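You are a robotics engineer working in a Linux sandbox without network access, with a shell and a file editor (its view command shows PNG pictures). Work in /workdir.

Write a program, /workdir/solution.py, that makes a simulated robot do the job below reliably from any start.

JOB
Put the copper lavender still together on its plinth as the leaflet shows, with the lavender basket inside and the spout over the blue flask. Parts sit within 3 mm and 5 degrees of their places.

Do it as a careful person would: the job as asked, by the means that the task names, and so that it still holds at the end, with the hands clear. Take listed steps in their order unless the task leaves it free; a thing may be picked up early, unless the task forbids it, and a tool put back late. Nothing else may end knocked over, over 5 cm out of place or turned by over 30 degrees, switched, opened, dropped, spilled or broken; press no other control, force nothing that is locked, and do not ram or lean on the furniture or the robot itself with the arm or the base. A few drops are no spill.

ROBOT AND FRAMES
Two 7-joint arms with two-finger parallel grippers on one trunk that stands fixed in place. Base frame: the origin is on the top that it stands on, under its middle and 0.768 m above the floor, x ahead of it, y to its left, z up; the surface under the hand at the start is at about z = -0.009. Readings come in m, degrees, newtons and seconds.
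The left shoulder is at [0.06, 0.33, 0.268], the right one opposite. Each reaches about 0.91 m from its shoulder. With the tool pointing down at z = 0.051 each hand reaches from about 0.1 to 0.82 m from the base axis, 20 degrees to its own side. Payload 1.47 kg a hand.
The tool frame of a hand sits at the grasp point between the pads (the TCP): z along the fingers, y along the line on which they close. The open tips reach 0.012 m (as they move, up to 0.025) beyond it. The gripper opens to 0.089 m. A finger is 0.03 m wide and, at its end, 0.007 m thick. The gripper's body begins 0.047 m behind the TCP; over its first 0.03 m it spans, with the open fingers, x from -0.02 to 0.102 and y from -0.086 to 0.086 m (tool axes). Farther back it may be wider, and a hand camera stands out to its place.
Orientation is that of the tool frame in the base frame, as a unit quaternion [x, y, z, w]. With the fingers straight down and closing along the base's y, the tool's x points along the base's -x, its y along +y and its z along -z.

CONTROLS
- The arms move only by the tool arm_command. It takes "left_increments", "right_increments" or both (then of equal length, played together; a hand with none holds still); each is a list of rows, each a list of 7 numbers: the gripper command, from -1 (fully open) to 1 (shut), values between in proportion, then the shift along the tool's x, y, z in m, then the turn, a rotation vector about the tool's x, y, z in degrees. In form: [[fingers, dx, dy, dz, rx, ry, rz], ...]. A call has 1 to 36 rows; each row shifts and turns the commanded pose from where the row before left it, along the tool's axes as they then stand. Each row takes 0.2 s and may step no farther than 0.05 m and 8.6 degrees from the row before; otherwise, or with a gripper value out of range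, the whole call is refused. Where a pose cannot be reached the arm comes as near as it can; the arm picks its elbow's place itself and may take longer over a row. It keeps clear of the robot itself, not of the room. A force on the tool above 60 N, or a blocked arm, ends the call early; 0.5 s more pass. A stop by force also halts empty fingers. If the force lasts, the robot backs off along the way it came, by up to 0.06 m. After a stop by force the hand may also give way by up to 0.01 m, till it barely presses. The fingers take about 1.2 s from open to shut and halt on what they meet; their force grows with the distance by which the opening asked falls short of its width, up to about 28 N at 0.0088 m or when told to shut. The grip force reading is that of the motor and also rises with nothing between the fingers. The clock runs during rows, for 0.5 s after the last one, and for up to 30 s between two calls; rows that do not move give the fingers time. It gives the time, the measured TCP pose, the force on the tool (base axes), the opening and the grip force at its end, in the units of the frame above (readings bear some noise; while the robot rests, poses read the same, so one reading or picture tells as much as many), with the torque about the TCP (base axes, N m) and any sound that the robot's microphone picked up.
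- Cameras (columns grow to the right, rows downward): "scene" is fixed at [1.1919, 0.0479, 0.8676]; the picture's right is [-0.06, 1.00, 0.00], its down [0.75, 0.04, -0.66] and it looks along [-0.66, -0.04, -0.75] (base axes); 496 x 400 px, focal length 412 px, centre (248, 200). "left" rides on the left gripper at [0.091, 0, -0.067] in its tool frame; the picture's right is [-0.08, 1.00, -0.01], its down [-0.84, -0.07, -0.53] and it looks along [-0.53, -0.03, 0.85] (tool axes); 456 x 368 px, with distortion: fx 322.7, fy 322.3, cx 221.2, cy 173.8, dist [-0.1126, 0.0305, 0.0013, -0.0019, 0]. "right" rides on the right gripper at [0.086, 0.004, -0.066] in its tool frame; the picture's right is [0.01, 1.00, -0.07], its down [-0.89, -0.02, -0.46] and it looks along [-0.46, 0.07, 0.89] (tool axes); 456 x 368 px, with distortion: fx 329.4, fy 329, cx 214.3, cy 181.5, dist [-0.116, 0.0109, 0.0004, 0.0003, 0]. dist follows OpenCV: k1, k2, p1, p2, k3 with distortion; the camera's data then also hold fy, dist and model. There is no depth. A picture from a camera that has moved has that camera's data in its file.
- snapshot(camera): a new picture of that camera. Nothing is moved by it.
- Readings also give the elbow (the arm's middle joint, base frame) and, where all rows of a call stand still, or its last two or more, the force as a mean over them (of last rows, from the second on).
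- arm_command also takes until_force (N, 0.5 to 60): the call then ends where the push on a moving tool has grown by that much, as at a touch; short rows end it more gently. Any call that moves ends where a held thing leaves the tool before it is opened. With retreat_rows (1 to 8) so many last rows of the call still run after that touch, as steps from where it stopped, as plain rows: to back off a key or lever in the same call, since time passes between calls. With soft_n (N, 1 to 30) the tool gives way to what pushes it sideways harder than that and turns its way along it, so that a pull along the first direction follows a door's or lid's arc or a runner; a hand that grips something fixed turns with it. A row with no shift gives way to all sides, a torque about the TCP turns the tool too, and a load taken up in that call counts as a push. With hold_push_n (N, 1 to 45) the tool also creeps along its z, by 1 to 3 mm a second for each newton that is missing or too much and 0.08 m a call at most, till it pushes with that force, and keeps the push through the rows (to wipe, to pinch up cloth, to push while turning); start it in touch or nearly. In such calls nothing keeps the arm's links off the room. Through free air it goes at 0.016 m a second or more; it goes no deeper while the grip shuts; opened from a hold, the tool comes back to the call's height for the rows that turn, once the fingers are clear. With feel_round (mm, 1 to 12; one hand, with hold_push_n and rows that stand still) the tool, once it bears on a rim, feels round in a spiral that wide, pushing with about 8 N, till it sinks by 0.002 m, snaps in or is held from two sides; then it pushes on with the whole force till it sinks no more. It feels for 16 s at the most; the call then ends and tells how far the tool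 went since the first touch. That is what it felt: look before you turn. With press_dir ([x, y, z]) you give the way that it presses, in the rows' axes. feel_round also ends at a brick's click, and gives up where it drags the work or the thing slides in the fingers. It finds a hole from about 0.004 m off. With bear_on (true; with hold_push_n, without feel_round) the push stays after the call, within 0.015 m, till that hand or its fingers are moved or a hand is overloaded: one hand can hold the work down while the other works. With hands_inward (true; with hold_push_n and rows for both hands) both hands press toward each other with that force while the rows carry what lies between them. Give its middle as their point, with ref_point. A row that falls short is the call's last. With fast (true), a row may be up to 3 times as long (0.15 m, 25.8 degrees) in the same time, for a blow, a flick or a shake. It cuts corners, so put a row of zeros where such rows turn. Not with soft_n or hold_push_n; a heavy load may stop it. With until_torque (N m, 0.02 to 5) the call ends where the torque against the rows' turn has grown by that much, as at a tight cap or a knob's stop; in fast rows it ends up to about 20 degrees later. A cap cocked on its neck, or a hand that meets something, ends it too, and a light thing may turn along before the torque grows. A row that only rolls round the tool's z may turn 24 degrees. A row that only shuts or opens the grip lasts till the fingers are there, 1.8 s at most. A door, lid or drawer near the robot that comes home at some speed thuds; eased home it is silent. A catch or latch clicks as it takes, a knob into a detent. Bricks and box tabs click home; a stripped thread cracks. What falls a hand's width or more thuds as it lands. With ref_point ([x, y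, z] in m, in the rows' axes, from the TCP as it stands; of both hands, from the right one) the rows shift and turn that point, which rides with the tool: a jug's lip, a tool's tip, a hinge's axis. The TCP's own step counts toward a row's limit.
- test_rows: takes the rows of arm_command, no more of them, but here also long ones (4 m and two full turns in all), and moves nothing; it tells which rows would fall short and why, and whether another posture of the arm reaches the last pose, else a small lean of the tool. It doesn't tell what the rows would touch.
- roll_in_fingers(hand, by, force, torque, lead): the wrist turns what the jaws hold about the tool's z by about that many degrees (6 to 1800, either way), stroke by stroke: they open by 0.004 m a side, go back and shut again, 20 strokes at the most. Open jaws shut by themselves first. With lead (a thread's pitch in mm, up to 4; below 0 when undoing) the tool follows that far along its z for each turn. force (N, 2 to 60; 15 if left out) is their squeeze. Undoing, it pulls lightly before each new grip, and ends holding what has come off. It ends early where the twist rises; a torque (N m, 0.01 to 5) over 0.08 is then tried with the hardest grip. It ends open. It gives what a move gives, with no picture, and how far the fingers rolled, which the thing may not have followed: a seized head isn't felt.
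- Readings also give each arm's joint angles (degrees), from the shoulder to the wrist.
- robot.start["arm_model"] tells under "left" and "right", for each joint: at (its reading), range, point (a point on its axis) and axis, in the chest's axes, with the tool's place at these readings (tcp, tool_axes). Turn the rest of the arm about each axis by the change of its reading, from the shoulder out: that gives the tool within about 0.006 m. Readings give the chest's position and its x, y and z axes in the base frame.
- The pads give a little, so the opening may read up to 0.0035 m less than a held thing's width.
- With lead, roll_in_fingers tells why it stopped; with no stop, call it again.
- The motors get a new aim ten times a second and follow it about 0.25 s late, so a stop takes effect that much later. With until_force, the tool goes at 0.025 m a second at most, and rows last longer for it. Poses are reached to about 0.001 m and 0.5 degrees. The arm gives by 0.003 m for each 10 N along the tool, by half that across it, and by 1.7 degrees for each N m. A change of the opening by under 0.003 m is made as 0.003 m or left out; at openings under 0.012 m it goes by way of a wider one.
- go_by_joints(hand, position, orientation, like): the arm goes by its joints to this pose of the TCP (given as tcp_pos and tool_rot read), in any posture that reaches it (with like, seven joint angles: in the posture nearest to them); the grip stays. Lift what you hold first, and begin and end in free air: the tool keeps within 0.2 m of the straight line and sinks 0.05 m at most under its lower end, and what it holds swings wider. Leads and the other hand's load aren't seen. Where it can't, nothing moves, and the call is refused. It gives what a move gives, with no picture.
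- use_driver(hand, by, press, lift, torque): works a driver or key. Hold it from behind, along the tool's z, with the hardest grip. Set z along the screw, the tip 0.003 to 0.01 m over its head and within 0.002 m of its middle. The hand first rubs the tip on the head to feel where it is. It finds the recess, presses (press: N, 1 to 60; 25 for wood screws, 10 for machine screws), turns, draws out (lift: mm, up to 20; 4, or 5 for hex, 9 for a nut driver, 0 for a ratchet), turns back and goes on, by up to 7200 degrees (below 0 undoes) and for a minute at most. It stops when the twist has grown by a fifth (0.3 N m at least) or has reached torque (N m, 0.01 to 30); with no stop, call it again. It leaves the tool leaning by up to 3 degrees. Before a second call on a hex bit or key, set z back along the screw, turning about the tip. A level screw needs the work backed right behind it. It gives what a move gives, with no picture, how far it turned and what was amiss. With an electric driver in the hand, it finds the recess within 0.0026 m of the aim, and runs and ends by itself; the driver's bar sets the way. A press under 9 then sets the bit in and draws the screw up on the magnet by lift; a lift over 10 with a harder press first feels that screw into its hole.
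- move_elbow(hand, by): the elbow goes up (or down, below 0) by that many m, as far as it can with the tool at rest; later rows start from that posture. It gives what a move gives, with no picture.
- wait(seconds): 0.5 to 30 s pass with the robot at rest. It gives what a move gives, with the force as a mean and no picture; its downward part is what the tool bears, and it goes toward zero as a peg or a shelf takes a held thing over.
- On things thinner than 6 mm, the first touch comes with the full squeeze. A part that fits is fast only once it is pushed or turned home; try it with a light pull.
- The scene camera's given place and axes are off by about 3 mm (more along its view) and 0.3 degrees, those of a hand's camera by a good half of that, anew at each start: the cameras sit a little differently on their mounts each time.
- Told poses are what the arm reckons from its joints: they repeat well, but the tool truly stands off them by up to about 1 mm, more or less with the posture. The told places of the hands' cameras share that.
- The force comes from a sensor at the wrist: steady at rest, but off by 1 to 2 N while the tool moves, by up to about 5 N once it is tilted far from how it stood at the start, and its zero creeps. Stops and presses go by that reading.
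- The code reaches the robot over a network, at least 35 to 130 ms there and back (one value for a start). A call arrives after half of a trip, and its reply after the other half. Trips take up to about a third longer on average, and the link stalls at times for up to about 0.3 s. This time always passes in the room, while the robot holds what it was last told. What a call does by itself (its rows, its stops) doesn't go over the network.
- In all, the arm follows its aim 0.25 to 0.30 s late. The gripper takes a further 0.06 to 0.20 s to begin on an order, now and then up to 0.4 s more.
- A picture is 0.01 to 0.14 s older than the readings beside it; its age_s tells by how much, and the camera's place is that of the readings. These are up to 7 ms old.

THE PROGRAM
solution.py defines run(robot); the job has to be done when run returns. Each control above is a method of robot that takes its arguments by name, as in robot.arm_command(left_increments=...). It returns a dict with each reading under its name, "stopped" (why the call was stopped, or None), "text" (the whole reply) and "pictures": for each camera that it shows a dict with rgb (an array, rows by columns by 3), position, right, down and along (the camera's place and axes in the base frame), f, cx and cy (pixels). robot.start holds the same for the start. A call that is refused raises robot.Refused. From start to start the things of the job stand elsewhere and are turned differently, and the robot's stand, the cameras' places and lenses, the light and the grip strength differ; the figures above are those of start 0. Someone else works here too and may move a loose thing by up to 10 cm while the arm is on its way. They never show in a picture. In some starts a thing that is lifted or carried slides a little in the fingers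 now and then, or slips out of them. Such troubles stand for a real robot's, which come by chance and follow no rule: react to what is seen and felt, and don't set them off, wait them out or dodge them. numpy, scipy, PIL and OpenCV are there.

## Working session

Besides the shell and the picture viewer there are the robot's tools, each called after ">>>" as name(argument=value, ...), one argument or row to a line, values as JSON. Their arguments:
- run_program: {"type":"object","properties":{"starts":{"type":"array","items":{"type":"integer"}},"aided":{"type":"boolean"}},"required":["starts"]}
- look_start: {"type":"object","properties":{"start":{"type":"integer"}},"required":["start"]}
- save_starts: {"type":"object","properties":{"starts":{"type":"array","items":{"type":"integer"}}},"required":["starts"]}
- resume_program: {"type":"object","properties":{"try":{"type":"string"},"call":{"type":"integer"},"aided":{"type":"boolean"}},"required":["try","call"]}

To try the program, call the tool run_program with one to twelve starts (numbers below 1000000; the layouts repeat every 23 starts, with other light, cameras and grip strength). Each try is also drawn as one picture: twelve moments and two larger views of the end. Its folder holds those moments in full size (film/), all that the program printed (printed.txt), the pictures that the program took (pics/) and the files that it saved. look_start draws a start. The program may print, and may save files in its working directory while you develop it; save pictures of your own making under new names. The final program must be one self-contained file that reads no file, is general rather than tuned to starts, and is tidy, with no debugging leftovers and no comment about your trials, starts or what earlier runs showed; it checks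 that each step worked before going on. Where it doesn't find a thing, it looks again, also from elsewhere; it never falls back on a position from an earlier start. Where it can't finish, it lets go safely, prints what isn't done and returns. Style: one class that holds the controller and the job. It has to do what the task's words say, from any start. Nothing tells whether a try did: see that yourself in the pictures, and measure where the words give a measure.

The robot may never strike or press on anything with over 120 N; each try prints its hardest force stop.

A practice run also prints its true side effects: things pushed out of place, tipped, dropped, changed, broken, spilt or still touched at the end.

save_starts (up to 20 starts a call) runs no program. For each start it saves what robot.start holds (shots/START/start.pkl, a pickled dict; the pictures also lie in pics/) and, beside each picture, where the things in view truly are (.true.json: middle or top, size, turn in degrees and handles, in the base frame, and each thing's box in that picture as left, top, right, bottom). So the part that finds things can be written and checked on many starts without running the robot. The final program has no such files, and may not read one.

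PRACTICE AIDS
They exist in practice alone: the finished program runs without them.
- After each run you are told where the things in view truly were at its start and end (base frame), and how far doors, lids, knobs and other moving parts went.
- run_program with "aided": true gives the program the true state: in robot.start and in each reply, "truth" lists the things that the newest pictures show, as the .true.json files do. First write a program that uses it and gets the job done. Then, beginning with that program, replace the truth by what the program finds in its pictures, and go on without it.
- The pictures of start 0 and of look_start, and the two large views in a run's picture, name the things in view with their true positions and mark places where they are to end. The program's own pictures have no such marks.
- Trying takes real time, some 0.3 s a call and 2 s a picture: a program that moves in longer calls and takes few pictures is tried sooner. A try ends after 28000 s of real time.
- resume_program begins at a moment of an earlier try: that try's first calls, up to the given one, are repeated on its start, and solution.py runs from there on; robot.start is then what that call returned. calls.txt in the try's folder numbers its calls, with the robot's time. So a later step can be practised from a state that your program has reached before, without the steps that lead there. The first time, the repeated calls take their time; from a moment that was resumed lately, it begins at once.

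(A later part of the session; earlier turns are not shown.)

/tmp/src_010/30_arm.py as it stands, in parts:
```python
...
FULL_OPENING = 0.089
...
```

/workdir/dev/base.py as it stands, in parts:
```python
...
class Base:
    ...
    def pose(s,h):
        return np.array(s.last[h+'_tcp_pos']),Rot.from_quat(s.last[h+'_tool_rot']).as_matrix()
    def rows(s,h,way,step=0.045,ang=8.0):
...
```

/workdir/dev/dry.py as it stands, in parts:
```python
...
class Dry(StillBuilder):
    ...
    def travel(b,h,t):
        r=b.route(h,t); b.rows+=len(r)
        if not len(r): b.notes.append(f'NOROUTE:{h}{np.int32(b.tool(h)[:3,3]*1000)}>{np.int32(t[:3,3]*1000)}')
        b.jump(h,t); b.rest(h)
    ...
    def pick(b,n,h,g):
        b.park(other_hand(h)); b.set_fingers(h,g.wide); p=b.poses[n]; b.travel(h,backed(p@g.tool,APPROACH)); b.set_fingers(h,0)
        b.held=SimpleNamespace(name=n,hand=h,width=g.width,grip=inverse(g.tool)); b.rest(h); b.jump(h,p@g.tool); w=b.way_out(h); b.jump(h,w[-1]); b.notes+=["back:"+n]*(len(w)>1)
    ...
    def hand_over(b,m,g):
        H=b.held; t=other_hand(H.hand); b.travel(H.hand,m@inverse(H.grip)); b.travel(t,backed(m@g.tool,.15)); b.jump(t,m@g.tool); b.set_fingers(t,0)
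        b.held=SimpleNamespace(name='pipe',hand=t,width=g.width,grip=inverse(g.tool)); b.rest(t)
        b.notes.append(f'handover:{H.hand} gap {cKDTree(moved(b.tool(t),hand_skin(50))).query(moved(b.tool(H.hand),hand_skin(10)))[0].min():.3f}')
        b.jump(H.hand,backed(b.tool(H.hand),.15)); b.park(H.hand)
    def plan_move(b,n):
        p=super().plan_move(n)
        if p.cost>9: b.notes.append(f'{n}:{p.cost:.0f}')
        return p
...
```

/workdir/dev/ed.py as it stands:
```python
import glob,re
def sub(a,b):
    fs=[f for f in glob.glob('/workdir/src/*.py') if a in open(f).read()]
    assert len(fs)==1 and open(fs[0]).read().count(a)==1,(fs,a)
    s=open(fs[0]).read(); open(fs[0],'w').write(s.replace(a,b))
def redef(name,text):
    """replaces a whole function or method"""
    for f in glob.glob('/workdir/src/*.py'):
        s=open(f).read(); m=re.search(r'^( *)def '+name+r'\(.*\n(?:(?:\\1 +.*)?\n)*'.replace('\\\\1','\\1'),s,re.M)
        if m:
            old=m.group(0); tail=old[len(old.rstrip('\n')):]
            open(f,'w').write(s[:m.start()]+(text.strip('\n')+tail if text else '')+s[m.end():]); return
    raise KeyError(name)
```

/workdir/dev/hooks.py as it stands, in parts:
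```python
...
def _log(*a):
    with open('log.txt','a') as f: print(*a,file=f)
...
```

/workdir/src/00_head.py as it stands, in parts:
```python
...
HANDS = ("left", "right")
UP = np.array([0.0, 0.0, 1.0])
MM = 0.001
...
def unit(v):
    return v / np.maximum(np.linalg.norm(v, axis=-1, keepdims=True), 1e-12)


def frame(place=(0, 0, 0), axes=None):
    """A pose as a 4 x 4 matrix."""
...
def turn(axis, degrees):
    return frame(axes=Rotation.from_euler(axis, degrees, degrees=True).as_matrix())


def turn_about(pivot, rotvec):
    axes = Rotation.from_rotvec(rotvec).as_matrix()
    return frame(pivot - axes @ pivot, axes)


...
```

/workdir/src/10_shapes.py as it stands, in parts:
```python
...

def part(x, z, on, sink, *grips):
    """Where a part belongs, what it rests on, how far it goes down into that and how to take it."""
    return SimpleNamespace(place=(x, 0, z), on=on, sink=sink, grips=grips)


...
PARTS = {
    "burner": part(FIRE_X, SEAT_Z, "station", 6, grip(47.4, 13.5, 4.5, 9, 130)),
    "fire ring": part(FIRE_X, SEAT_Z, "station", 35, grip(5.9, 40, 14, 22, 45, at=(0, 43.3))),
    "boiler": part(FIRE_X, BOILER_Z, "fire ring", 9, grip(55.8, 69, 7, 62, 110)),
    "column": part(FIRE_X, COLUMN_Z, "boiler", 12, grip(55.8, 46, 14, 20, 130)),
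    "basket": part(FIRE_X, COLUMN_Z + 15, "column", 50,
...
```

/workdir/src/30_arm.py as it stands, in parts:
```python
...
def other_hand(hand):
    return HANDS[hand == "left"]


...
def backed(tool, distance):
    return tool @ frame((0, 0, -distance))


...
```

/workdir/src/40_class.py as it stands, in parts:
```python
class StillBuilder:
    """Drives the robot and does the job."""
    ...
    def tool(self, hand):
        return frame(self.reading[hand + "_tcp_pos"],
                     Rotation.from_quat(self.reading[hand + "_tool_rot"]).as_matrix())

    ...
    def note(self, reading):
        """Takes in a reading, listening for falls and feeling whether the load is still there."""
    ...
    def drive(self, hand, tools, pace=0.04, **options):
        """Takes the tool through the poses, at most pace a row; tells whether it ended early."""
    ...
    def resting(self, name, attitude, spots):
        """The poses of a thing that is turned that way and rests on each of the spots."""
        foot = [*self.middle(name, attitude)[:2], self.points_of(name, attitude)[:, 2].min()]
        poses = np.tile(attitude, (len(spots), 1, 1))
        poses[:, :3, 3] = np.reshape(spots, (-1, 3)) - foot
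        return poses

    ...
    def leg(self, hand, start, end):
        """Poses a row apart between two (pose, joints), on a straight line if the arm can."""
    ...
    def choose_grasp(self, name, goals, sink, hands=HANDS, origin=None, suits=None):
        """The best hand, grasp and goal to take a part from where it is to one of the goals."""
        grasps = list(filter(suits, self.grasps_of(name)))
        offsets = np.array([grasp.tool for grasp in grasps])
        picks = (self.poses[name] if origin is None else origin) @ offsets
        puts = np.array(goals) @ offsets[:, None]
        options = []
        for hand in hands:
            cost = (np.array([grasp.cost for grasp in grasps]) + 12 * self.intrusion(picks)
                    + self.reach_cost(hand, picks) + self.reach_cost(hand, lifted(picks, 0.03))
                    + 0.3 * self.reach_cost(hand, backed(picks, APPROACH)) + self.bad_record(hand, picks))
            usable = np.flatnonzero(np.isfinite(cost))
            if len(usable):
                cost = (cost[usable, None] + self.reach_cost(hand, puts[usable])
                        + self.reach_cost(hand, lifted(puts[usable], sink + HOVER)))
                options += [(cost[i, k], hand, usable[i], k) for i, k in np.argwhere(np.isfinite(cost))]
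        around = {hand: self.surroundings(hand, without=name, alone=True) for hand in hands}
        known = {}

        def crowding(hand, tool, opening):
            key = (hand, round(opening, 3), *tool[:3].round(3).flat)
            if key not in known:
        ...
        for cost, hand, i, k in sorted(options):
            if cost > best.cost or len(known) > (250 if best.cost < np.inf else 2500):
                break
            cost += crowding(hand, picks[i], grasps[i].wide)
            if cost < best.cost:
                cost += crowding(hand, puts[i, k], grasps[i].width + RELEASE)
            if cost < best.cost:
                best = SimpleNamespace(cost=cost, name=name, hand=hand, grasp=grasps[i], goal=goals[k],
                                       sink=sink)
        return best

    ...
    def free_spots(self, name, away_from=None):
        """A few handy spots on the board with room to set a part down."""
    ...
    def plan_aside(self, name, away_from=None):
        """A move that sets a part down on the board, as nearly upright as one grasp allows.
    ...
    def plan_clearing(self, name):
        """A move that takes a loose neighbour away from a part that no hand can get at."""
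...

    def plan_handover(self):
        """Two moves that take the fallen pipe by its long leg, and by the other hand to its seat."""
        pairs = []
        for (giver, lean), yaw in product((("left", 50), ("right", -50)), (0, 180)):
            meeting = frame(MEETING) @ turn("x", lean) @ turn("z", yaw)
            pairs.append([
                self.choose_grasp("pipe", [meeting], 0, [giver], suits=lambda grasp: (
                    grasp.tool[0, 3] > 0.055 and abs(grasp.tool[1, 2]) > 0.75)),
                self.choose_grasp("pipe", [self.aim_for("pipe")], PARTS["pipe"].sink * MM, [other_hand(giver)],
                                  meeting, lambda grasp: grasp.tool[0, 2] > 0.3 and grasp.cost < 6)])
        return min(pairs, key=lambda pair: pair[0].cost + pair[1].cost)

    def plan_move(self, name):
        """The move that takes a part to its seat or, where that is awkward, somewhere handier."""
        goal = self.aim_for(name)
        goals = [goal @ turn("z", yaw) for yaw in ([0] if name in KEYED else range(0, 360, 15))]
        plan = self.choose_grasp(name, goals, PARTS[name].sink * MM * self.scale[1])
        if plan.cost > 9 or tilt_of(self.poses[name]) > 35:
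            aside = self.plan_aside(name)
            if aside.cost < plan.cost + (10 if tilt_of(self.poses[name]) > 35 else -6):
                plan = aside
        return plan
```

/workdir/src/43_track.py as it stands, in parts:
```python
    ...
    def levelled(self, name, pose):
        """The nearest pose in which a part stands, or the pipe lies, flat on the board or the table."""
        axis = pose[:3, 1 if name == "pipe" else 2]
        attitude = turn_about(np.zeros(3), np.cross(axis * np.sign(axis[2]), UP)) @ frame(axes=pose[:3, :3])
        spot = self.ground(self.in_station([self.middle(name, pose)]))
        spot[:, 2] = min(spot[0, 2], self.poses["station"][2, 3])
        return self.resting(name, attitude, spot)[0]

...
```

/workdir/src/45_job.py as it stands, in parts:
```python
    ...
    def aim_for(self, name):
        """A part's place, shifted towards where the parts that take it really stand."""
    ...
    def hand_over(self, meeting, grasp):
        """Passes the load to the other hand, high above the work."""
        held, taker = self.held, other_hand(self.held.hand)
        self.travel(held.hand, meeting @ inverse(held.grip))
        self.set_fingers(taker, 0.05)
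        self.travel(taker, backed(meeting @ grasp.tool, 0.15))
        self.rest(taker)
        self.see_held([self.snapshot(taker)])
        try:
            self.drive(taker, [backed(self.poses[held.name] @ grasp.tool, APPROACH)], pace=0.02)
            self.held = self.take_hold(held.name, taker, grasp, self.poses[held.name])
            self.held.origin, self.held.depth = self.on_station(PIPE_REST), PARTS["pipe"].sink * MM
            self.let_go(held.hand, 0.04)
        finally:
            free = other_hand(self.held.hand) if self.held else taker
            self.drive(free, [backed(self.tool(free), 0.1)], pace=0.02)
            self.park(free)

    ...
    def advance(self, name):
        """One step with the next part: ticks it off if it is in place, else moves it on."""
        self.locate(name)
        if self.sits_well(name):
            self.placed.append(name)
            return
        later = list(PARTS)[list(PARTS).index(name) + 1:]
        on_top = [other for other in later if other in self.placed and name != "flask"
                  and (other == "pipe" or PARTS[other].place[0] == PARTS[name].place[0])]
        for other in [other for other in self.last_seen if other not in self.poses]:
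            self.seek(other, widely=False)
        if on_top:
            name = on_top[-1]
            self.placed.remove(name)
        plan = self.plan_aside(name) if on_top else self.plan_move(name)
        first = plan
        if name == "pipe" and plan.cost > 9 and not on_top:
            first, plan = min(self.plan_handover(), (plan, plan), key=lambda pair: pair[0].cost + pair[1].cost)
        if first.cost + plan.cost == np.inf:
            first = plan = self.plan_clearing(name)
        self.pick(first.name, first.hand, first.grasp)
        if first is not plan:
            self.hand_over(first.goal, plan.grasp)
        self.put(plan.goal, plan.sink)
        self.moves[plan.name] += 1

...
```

```bash
cd /workdir/dev && cat > e8.py <<'E'
from ed import *
sub("grasp.tool[0, 3] > 0.055 and abs(grasp.tool[1, 2]) > 0.75))","grasp.tool[0, 3] > 0.055 and abs(grasp.tool[1, 2]) > 0.75 and grasp.tool[2, 0] < 0))")
sub('''        plan = self.plan_aside(name) if on_top else self.plan_move(name)
        first = plan
        if name == "pipe" and plan.cost > 9 and not on_top:
            first, plan = min(self.plan_handover(), (plan, plan), key=lambda pair: pair[0].cost + pair[1].cost)
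        if first.cost + plan.cost == np.inf:
            first = plan = self.plan_clearing(name)
        self.pick(first.name, first.hand, first.grasp)
        if first is not plan:
            self.hand_over(first.goal, plan.grasp)
''','''        plan = self.plan_aside(name) if on_top else self.plan_move(name)
        if plan.cost == np.inf:
            plan = self.plan_clearing(name)
        self.pick(plan.name, plan.hand, plan.grasp)
        if plan.then:
            self.hand_over(plan.goal, plan.then.grasp)
            plan = plan.then
''')
sub('''                                       sink=sink)''','''                                       sink=sink, then=None)''')
redef('plan_handover','''
    def plan_handover(self):
        """A move that takes the fallen pipe by its long leg, for the other hand to take it on."""
        def by_leg(grasp):
            return grasp.tool[0, 3] > 0.055 and abs(grasp.tool[1, 2]) > 0.75 and grasp.tool[2, 0] < 0

        def by_bridge(grasp):
            return grasp.tool[0, 2] > 0.3 and abs(grasp.tool[1, 2]) < 0.01 and grasp.tool[0, 3] < 0

        plans = []
        for (giver, lean), yaw in product((("left", 50), ("right", -50)), (0, 180)):
            meeting = frame(MEETING) @ turn("x", lean) @ turn("z", yaw)
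            plan = self.choose_grasp("pipe", [meeting], 0, [giver], suits=by_leg)
            plan.then = self.choose_grasp("pipe", [self.aim_for("pipe")], PARTS["pipe"].sink * MM,
                                          [other_hand(giver)], meeting, by_bridge)
            plan.cost += plan.then.cost
            plans.append(plan)
        return min(plans, key=lambda plan: plan.cost)
''')
sub('''                plan = aside
        return plan''','''                plan = aside
        if name == "pipe" and plan.cost > 9:
            plan = min(plan, self.plan_handover(), key=lambda plan: plan.cost)
        if name == "pipe" and plan.cost == np.inf:
            flat, spots = frame(axes=self.levelled(name, self.poses[name])[:3, :3]), self.free_spots(name)
            goals = [self.resting(name, turn("z", yaw) @ flat, spots) for yaw in range(0, 360, 30)]
            plan = self.choose_grasp(name, np.concatenate(goals), 0)
        return plan''')
sub('''        axis = pose[:3, 1 if name == "pipe" else 2]
        attitude = turn_about(np.zeros(3), np.cross(axis * np.sign(axis[2]), UP)) @ frame(axes=pose[:3, :3])
''','''        axis = pose[:3, 1 if name == "pipe" else 2]
        righting = unit(np.cross(axis * np.copysign(1, axis[2]), UP)) * np.arccos(min(abs(axis[2]), 1))
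        attitude = turn_about(np.zeros(3), righting) @ frame(axes=pose[:3, :3])
''')
sub("self.drive(free, [backed(self.tool(free), 0.1)], pace=0.02)","self.drive(free, [backed(self.tool(free), 0.13)], pace=0.02)")
sub("self.travel(taker, backed(meeting @ grasp.tool, 0.15))","self.travel(taker, backed(meeting @ grasp.tool, 0.16))")
E
python3 e8.py; sed -i 's/backed(m@g.tool,.15)/backed(m@g.tool,.16)/; s/backed(b.tool(H.hand),.15)/backed(b.tool(H.hand),.18)/' dry.py
cat > drops.py <<'E'

# ---- injected drops (practice only)
import os as _os
_rng=np.random.default_rng(int(_os.getcwd().split('start')[-1]))
_DROP=set(_rng.choice(['column','basket','dome','flask','coil'],2,replace=False))|{_rng.choice(['burner','fire ring','boiler','cooling pot']),'pipe'}
_send0=StillBuilder.send
def _send(self,hand,rows,**o):
    if self.held and self.held.name in _DROP and _TAG[-1].startswith('put') and len(rows)>6 and not o:
        _DROP.discard(self.held.name); k=int(_rng.integers(0,4)); op=float(np.clip(1-2*(self.held.width+.012)/FULL_OPENING,-1,1))
        _log('   INJECT',self.held.name,k)
        self.robot.arm_command(**{hand+'_increments':[[1.0 if i<k else op,*map(float,r)] for i,r in enumerate(rows[:k+1])]+[[op,0,0,0,0,0,0]]*3+[[op,*map(float,r)] for r in rows[k+1:k+3]]})
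        r=self.robot.arm_command(**{hand+'_increments':[[1.0,0,0,0,0,0,0]]*2}); r['stopped']='left the tool'; self.note(r)
    return _send0(self,hand,rows,**o)
StillBuilder.send=_send
E
export OMP_NUM_THREADS=1 OPENBLAS_NUM_THREADS=1;  (timeout 560 python3 dry.py lying 0 12 pipe > /tmp/a.txt 2>&1 &  timeout 560 python3 dry.py lying 12 23 pipe > /tmp/b.txt 2>&1; wait); cat /tmp/a.txt /tmp/b.txt | cut -c1-200;  cd ..; python3 dev/build.py hooks drops
```

```text
0 pipe [607  46   8] [ 0.3 -0.9  0. ] pipe:19 aside:pipe/90 pipe:18 24s
1 pipe [544 -33  10] [-0.1 -1.   0. ] pipe:18 aside:pipe/0 10s
2 pipe [536 -59   8] [-0.6  0.8  0. ] pipe:inf MISHAP no way was found to take hold of the pipe FAIL:pipe 27s
3 pipe [527 -58  12] [ 0.9 -0.5  0. ] pipe:16 aside:pipe/0 8s
4 pipe [636 -42  13] [-0.2 -1.   0. ] pipe:16 aside:pipe/0 9s
5 pipe [ 538 -112   14] [-0.2  1.   0. ] pipe:19 aside:pipe/90 pipe:19 aside:pipe/90 pipe:18 handover:left gap 0.028 71s
6 pipe [480 -29  11] [ 0.3 -1.   0. ] pipe:20 aside:pipe/90 pipe:17 handover:left gap 0.029 26s
7 pipe [ 570 -105    7] [-0.3  0.9  0. ] pipe:19 aside:pipe/90 pipe:18 handover:left gap 0.028 36s
8 pipe [535 -39  16] [0.6 0.8 0. ] pipe:19 aside:pipe/90 pipe:18 handover:left gap 0.028 31s
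9 pipe [578  -9  13] [-1.  -0.3  0. ] pipe:17 handover:left gap 0.034 NOROUTE:left[570  61 577]>[320 520 420] 12s
10 pipe [602   0  15] [-1.   0.1  0. ] pipe:16 12s
11 pipe [ 599 -161   14] [0.2 1.  0. ] pipe:21 aside:pipe/90 pipe:19 aside:pipe/90 pipe:20 aside:pipe/90 pipe:18 handover:left gap 0.027 75s
12 pipe [639  90  11] [ 0.5 -0.9  0. ] pipe:18 11s
13 pipe [ 568 -145   16] [-1.  -0.2  0. ] pipe:14 11s
14 pipe [667  63  11] [ 0. -1.  0.] pipe:18 handover:left gap 0.027 10s
15 pipe [ 571 -156   14] [-0.4  0.9  0. ] pipe:19 aside:pipe/90 pipe:18 handover:left gap 0.029 36s
16 pipe [481  24  10] [1.  0.3 0. ] pipe:20 aside:pipe/90 pipe:19 aside:pipe/90 pipe:18 handover:left gap 0.028 60s
17 pipe [ 662 -102    7] [ 0.7 -0.7  0. ] pipe:22 aside:pipe/90 pipe:19 aside:pipe/90 pipe:19 aside:pipe/90 pipe:20 aside:pipe/90 pipe:19 aside:pipe/90 pipe:19 aside:pipe/90 pipe:19 aside:pipe/90 FAIL
18 pipe [ 595 -258   13] [ 0.3 -0.9  0. ] pipe:16 aside:pipe/90 pipe:18 21s
19 pipe [630  32  12] [-0.9 -0.4  0. ] pipe:18 12s
20 pipe [641  45  11] [ 0.6 -0.8  0. ] pipe:19 aside:pipe/90 pipe:17 25s
21 pipe [429  73   9] [ 1.  -0.3  0. ] pipe:18 aside:pipe/0 10s
22 pipe [675 -70  13] [-0.4 -0.9  0. ] pipe:16 10s
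2071 lines
```

```bash
cd /workdir/dev && cat > e9.py <<'E'
from ed import *
sub('''        def by_leg(grasp):
            return grasp.tool[0, 3] > 0.055 and abs(grasp.tool[1, 2]) > 0.75 and grasp.tool[2, 0] < 0

        def by_bridge(grasp):
            return grasp.tool[0, 2] > 0.3 and abs(grasp.tool[1, 2]) < 0.01 and grasp.tool[0, 3] < 0

''','')
sub('''def part(x, z, on''','''def to_pass_on(grasp):
    """Whether a grasp of the pipe is on its long leg, from the side and with the camera below."""
    return grasp.tool[0, 3] > 0.055 and abs(grasp.tool[1, 2]) > 0.75 and grasp.tool[2, 0] < 0


def to_take_over(grasp):
    """Whether a grasp of the pipe is from above, leaning away from its long leg."""
    return grasp.tool[0, 2] > 0.3 and abs(grasp.tool[1, 2]) < 0.01 and grasp.tool[0, 3] < 0


def part(x, z, on''')
sub("suits=by_leg)","suits=to_pass_on)")
sub("meeting, by_bridge)","meeting, to_take_over)")
sub('''        if name == "pipe" and plan.cost == np.inf:
            flat, spots = frame(axes=self.levelled(name, self.poses[name])[:3, :3]), self.free_spots(name)
            goals = [self.resting(name, turn("z", yaw) @ flat, spots) for yaw in range(0, 360, 30)]
            plan = self.choose_grasp(name, np.concatenate(goals), 0)
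        return plan''','''        return self.plan_laying() if name == "pipe" and plan.cost == np.inf else plan''')
sub('''    def plan_move(self, name):''','''    def plan_laying(self):
        """A move that lays the fallen pipe down where there is room to take it by its long leg."""
        flat, spots = frame(axes=self.levelled("pipe", self.poses["pipe"])[:3, :3]), self.free_spots("pipe")
        goals = np.concatenate([self.resting("pipe", turn("z", yaw) @ flat, spots) for yaw in range(0, 360, 30)])
        handy = [self.choose_grasp("pipe", goals, 0, [hand], frame(MEETING) @ flat, to_pass_on) for hand in HANDS]
        return self.choose_grasp("pipe", [plan.goal for plan in handy if plan.cost < np.inf] or goals, 0)

    def plan_move(self, name):''')
sub("puts = np.array(goals) @ offsets[:, None]","puts = np.reshape(goals, (-1, 4, 4)) @ offsets[:, None]")
sub("            if len(usable):\n","            if len(usable) and len(goals):\n")
E
python3 e9.py; export OMP_NUM_THREADS=1 OPENBLAS_NUM_THREADS=1;  (for s in 0 5 7 11; do python3 dry.py lying $s $((s+1)) pipe; done > /tmp/a.txt 2>&1 &  timeout 560 python3 dry.py lying 15 19 pipe > /tmp/b.txt 2>&1; wait); cat /tmp/a.txt /tmp/b.txt | cut -c1-200;  cd ..; python3 dev/build.py hooks drops
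```

```text
0 pipe [607  46   8] [ 0.3 -0.9  0. ] pipe:19 aside:pipe/90 pipe:18 handover:left gap 0.039 37s
5 pipe [ 538 -112   14] [-0.2  1.   0. ] pipe:19 aside:pipe/90 pipe:18 handover:left gap 0.028 37s
7 pipe [ 570 -105    7] [-0.3  0.9  0. ] pipe:20 aside:pipe/90 pipe:18 handover:right gap 0.038 29s
11 pipe [ 599 -161   14] [0.2 1.  0. ] pipe:21 aside:pipe/90 pipe:18 handover:left gap 0.031 NOROUTE:left[566  62 577]>[320 520 420] 40s
15 pipe [ 571 -156   14] [-0.4  0.9  0. ] pipe:19 aside:pipe/90 pipe:17 handover:left gap 0.029 38s
16 pipe [481  24  10] [1.  0.3 0. ] pipe:20 aside:pipe/90 pipe:19 handover:left gap 0.028 28s
17 pipe [ 662 -102    7] [ 0.7 -0.7  0. ] pipe:23 aside:pipe/90 pipe:inf MISHAP no way was found to take hold of the pipe FAIL:pipe 32s
18 pipe [ 595 -258   13] [ 0.3 -0.9  0. ] pipe:inf MISHAP no way was found to take hold of the pipe FAIL:pipe 22s
2078 lines
```

```bash
cd /workdir && wc -l src/*.py solution.py && ls runs | tail -20
```

```text
    93 src/00_head.py
   387 src/10_shapes.py
   109 src/20_pictures.py
   133 src/30_arm.py
   494 src/40_class.py
   132 src/41_seeing.py
   181 src/42_finding.py
   203 src/43_track.py
   248 src/45_job.py
  2078 solution.py
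  4058 total
012_start11
012_start14
012_start15
012_start8
013_start11
013_start13
013_start17
013_start2
013_start21
013_start3
013_start5
013_start9
014_start24
014_start27
014_start39
014_start54
014_start57
014_start6
014_start60
014_start9
```

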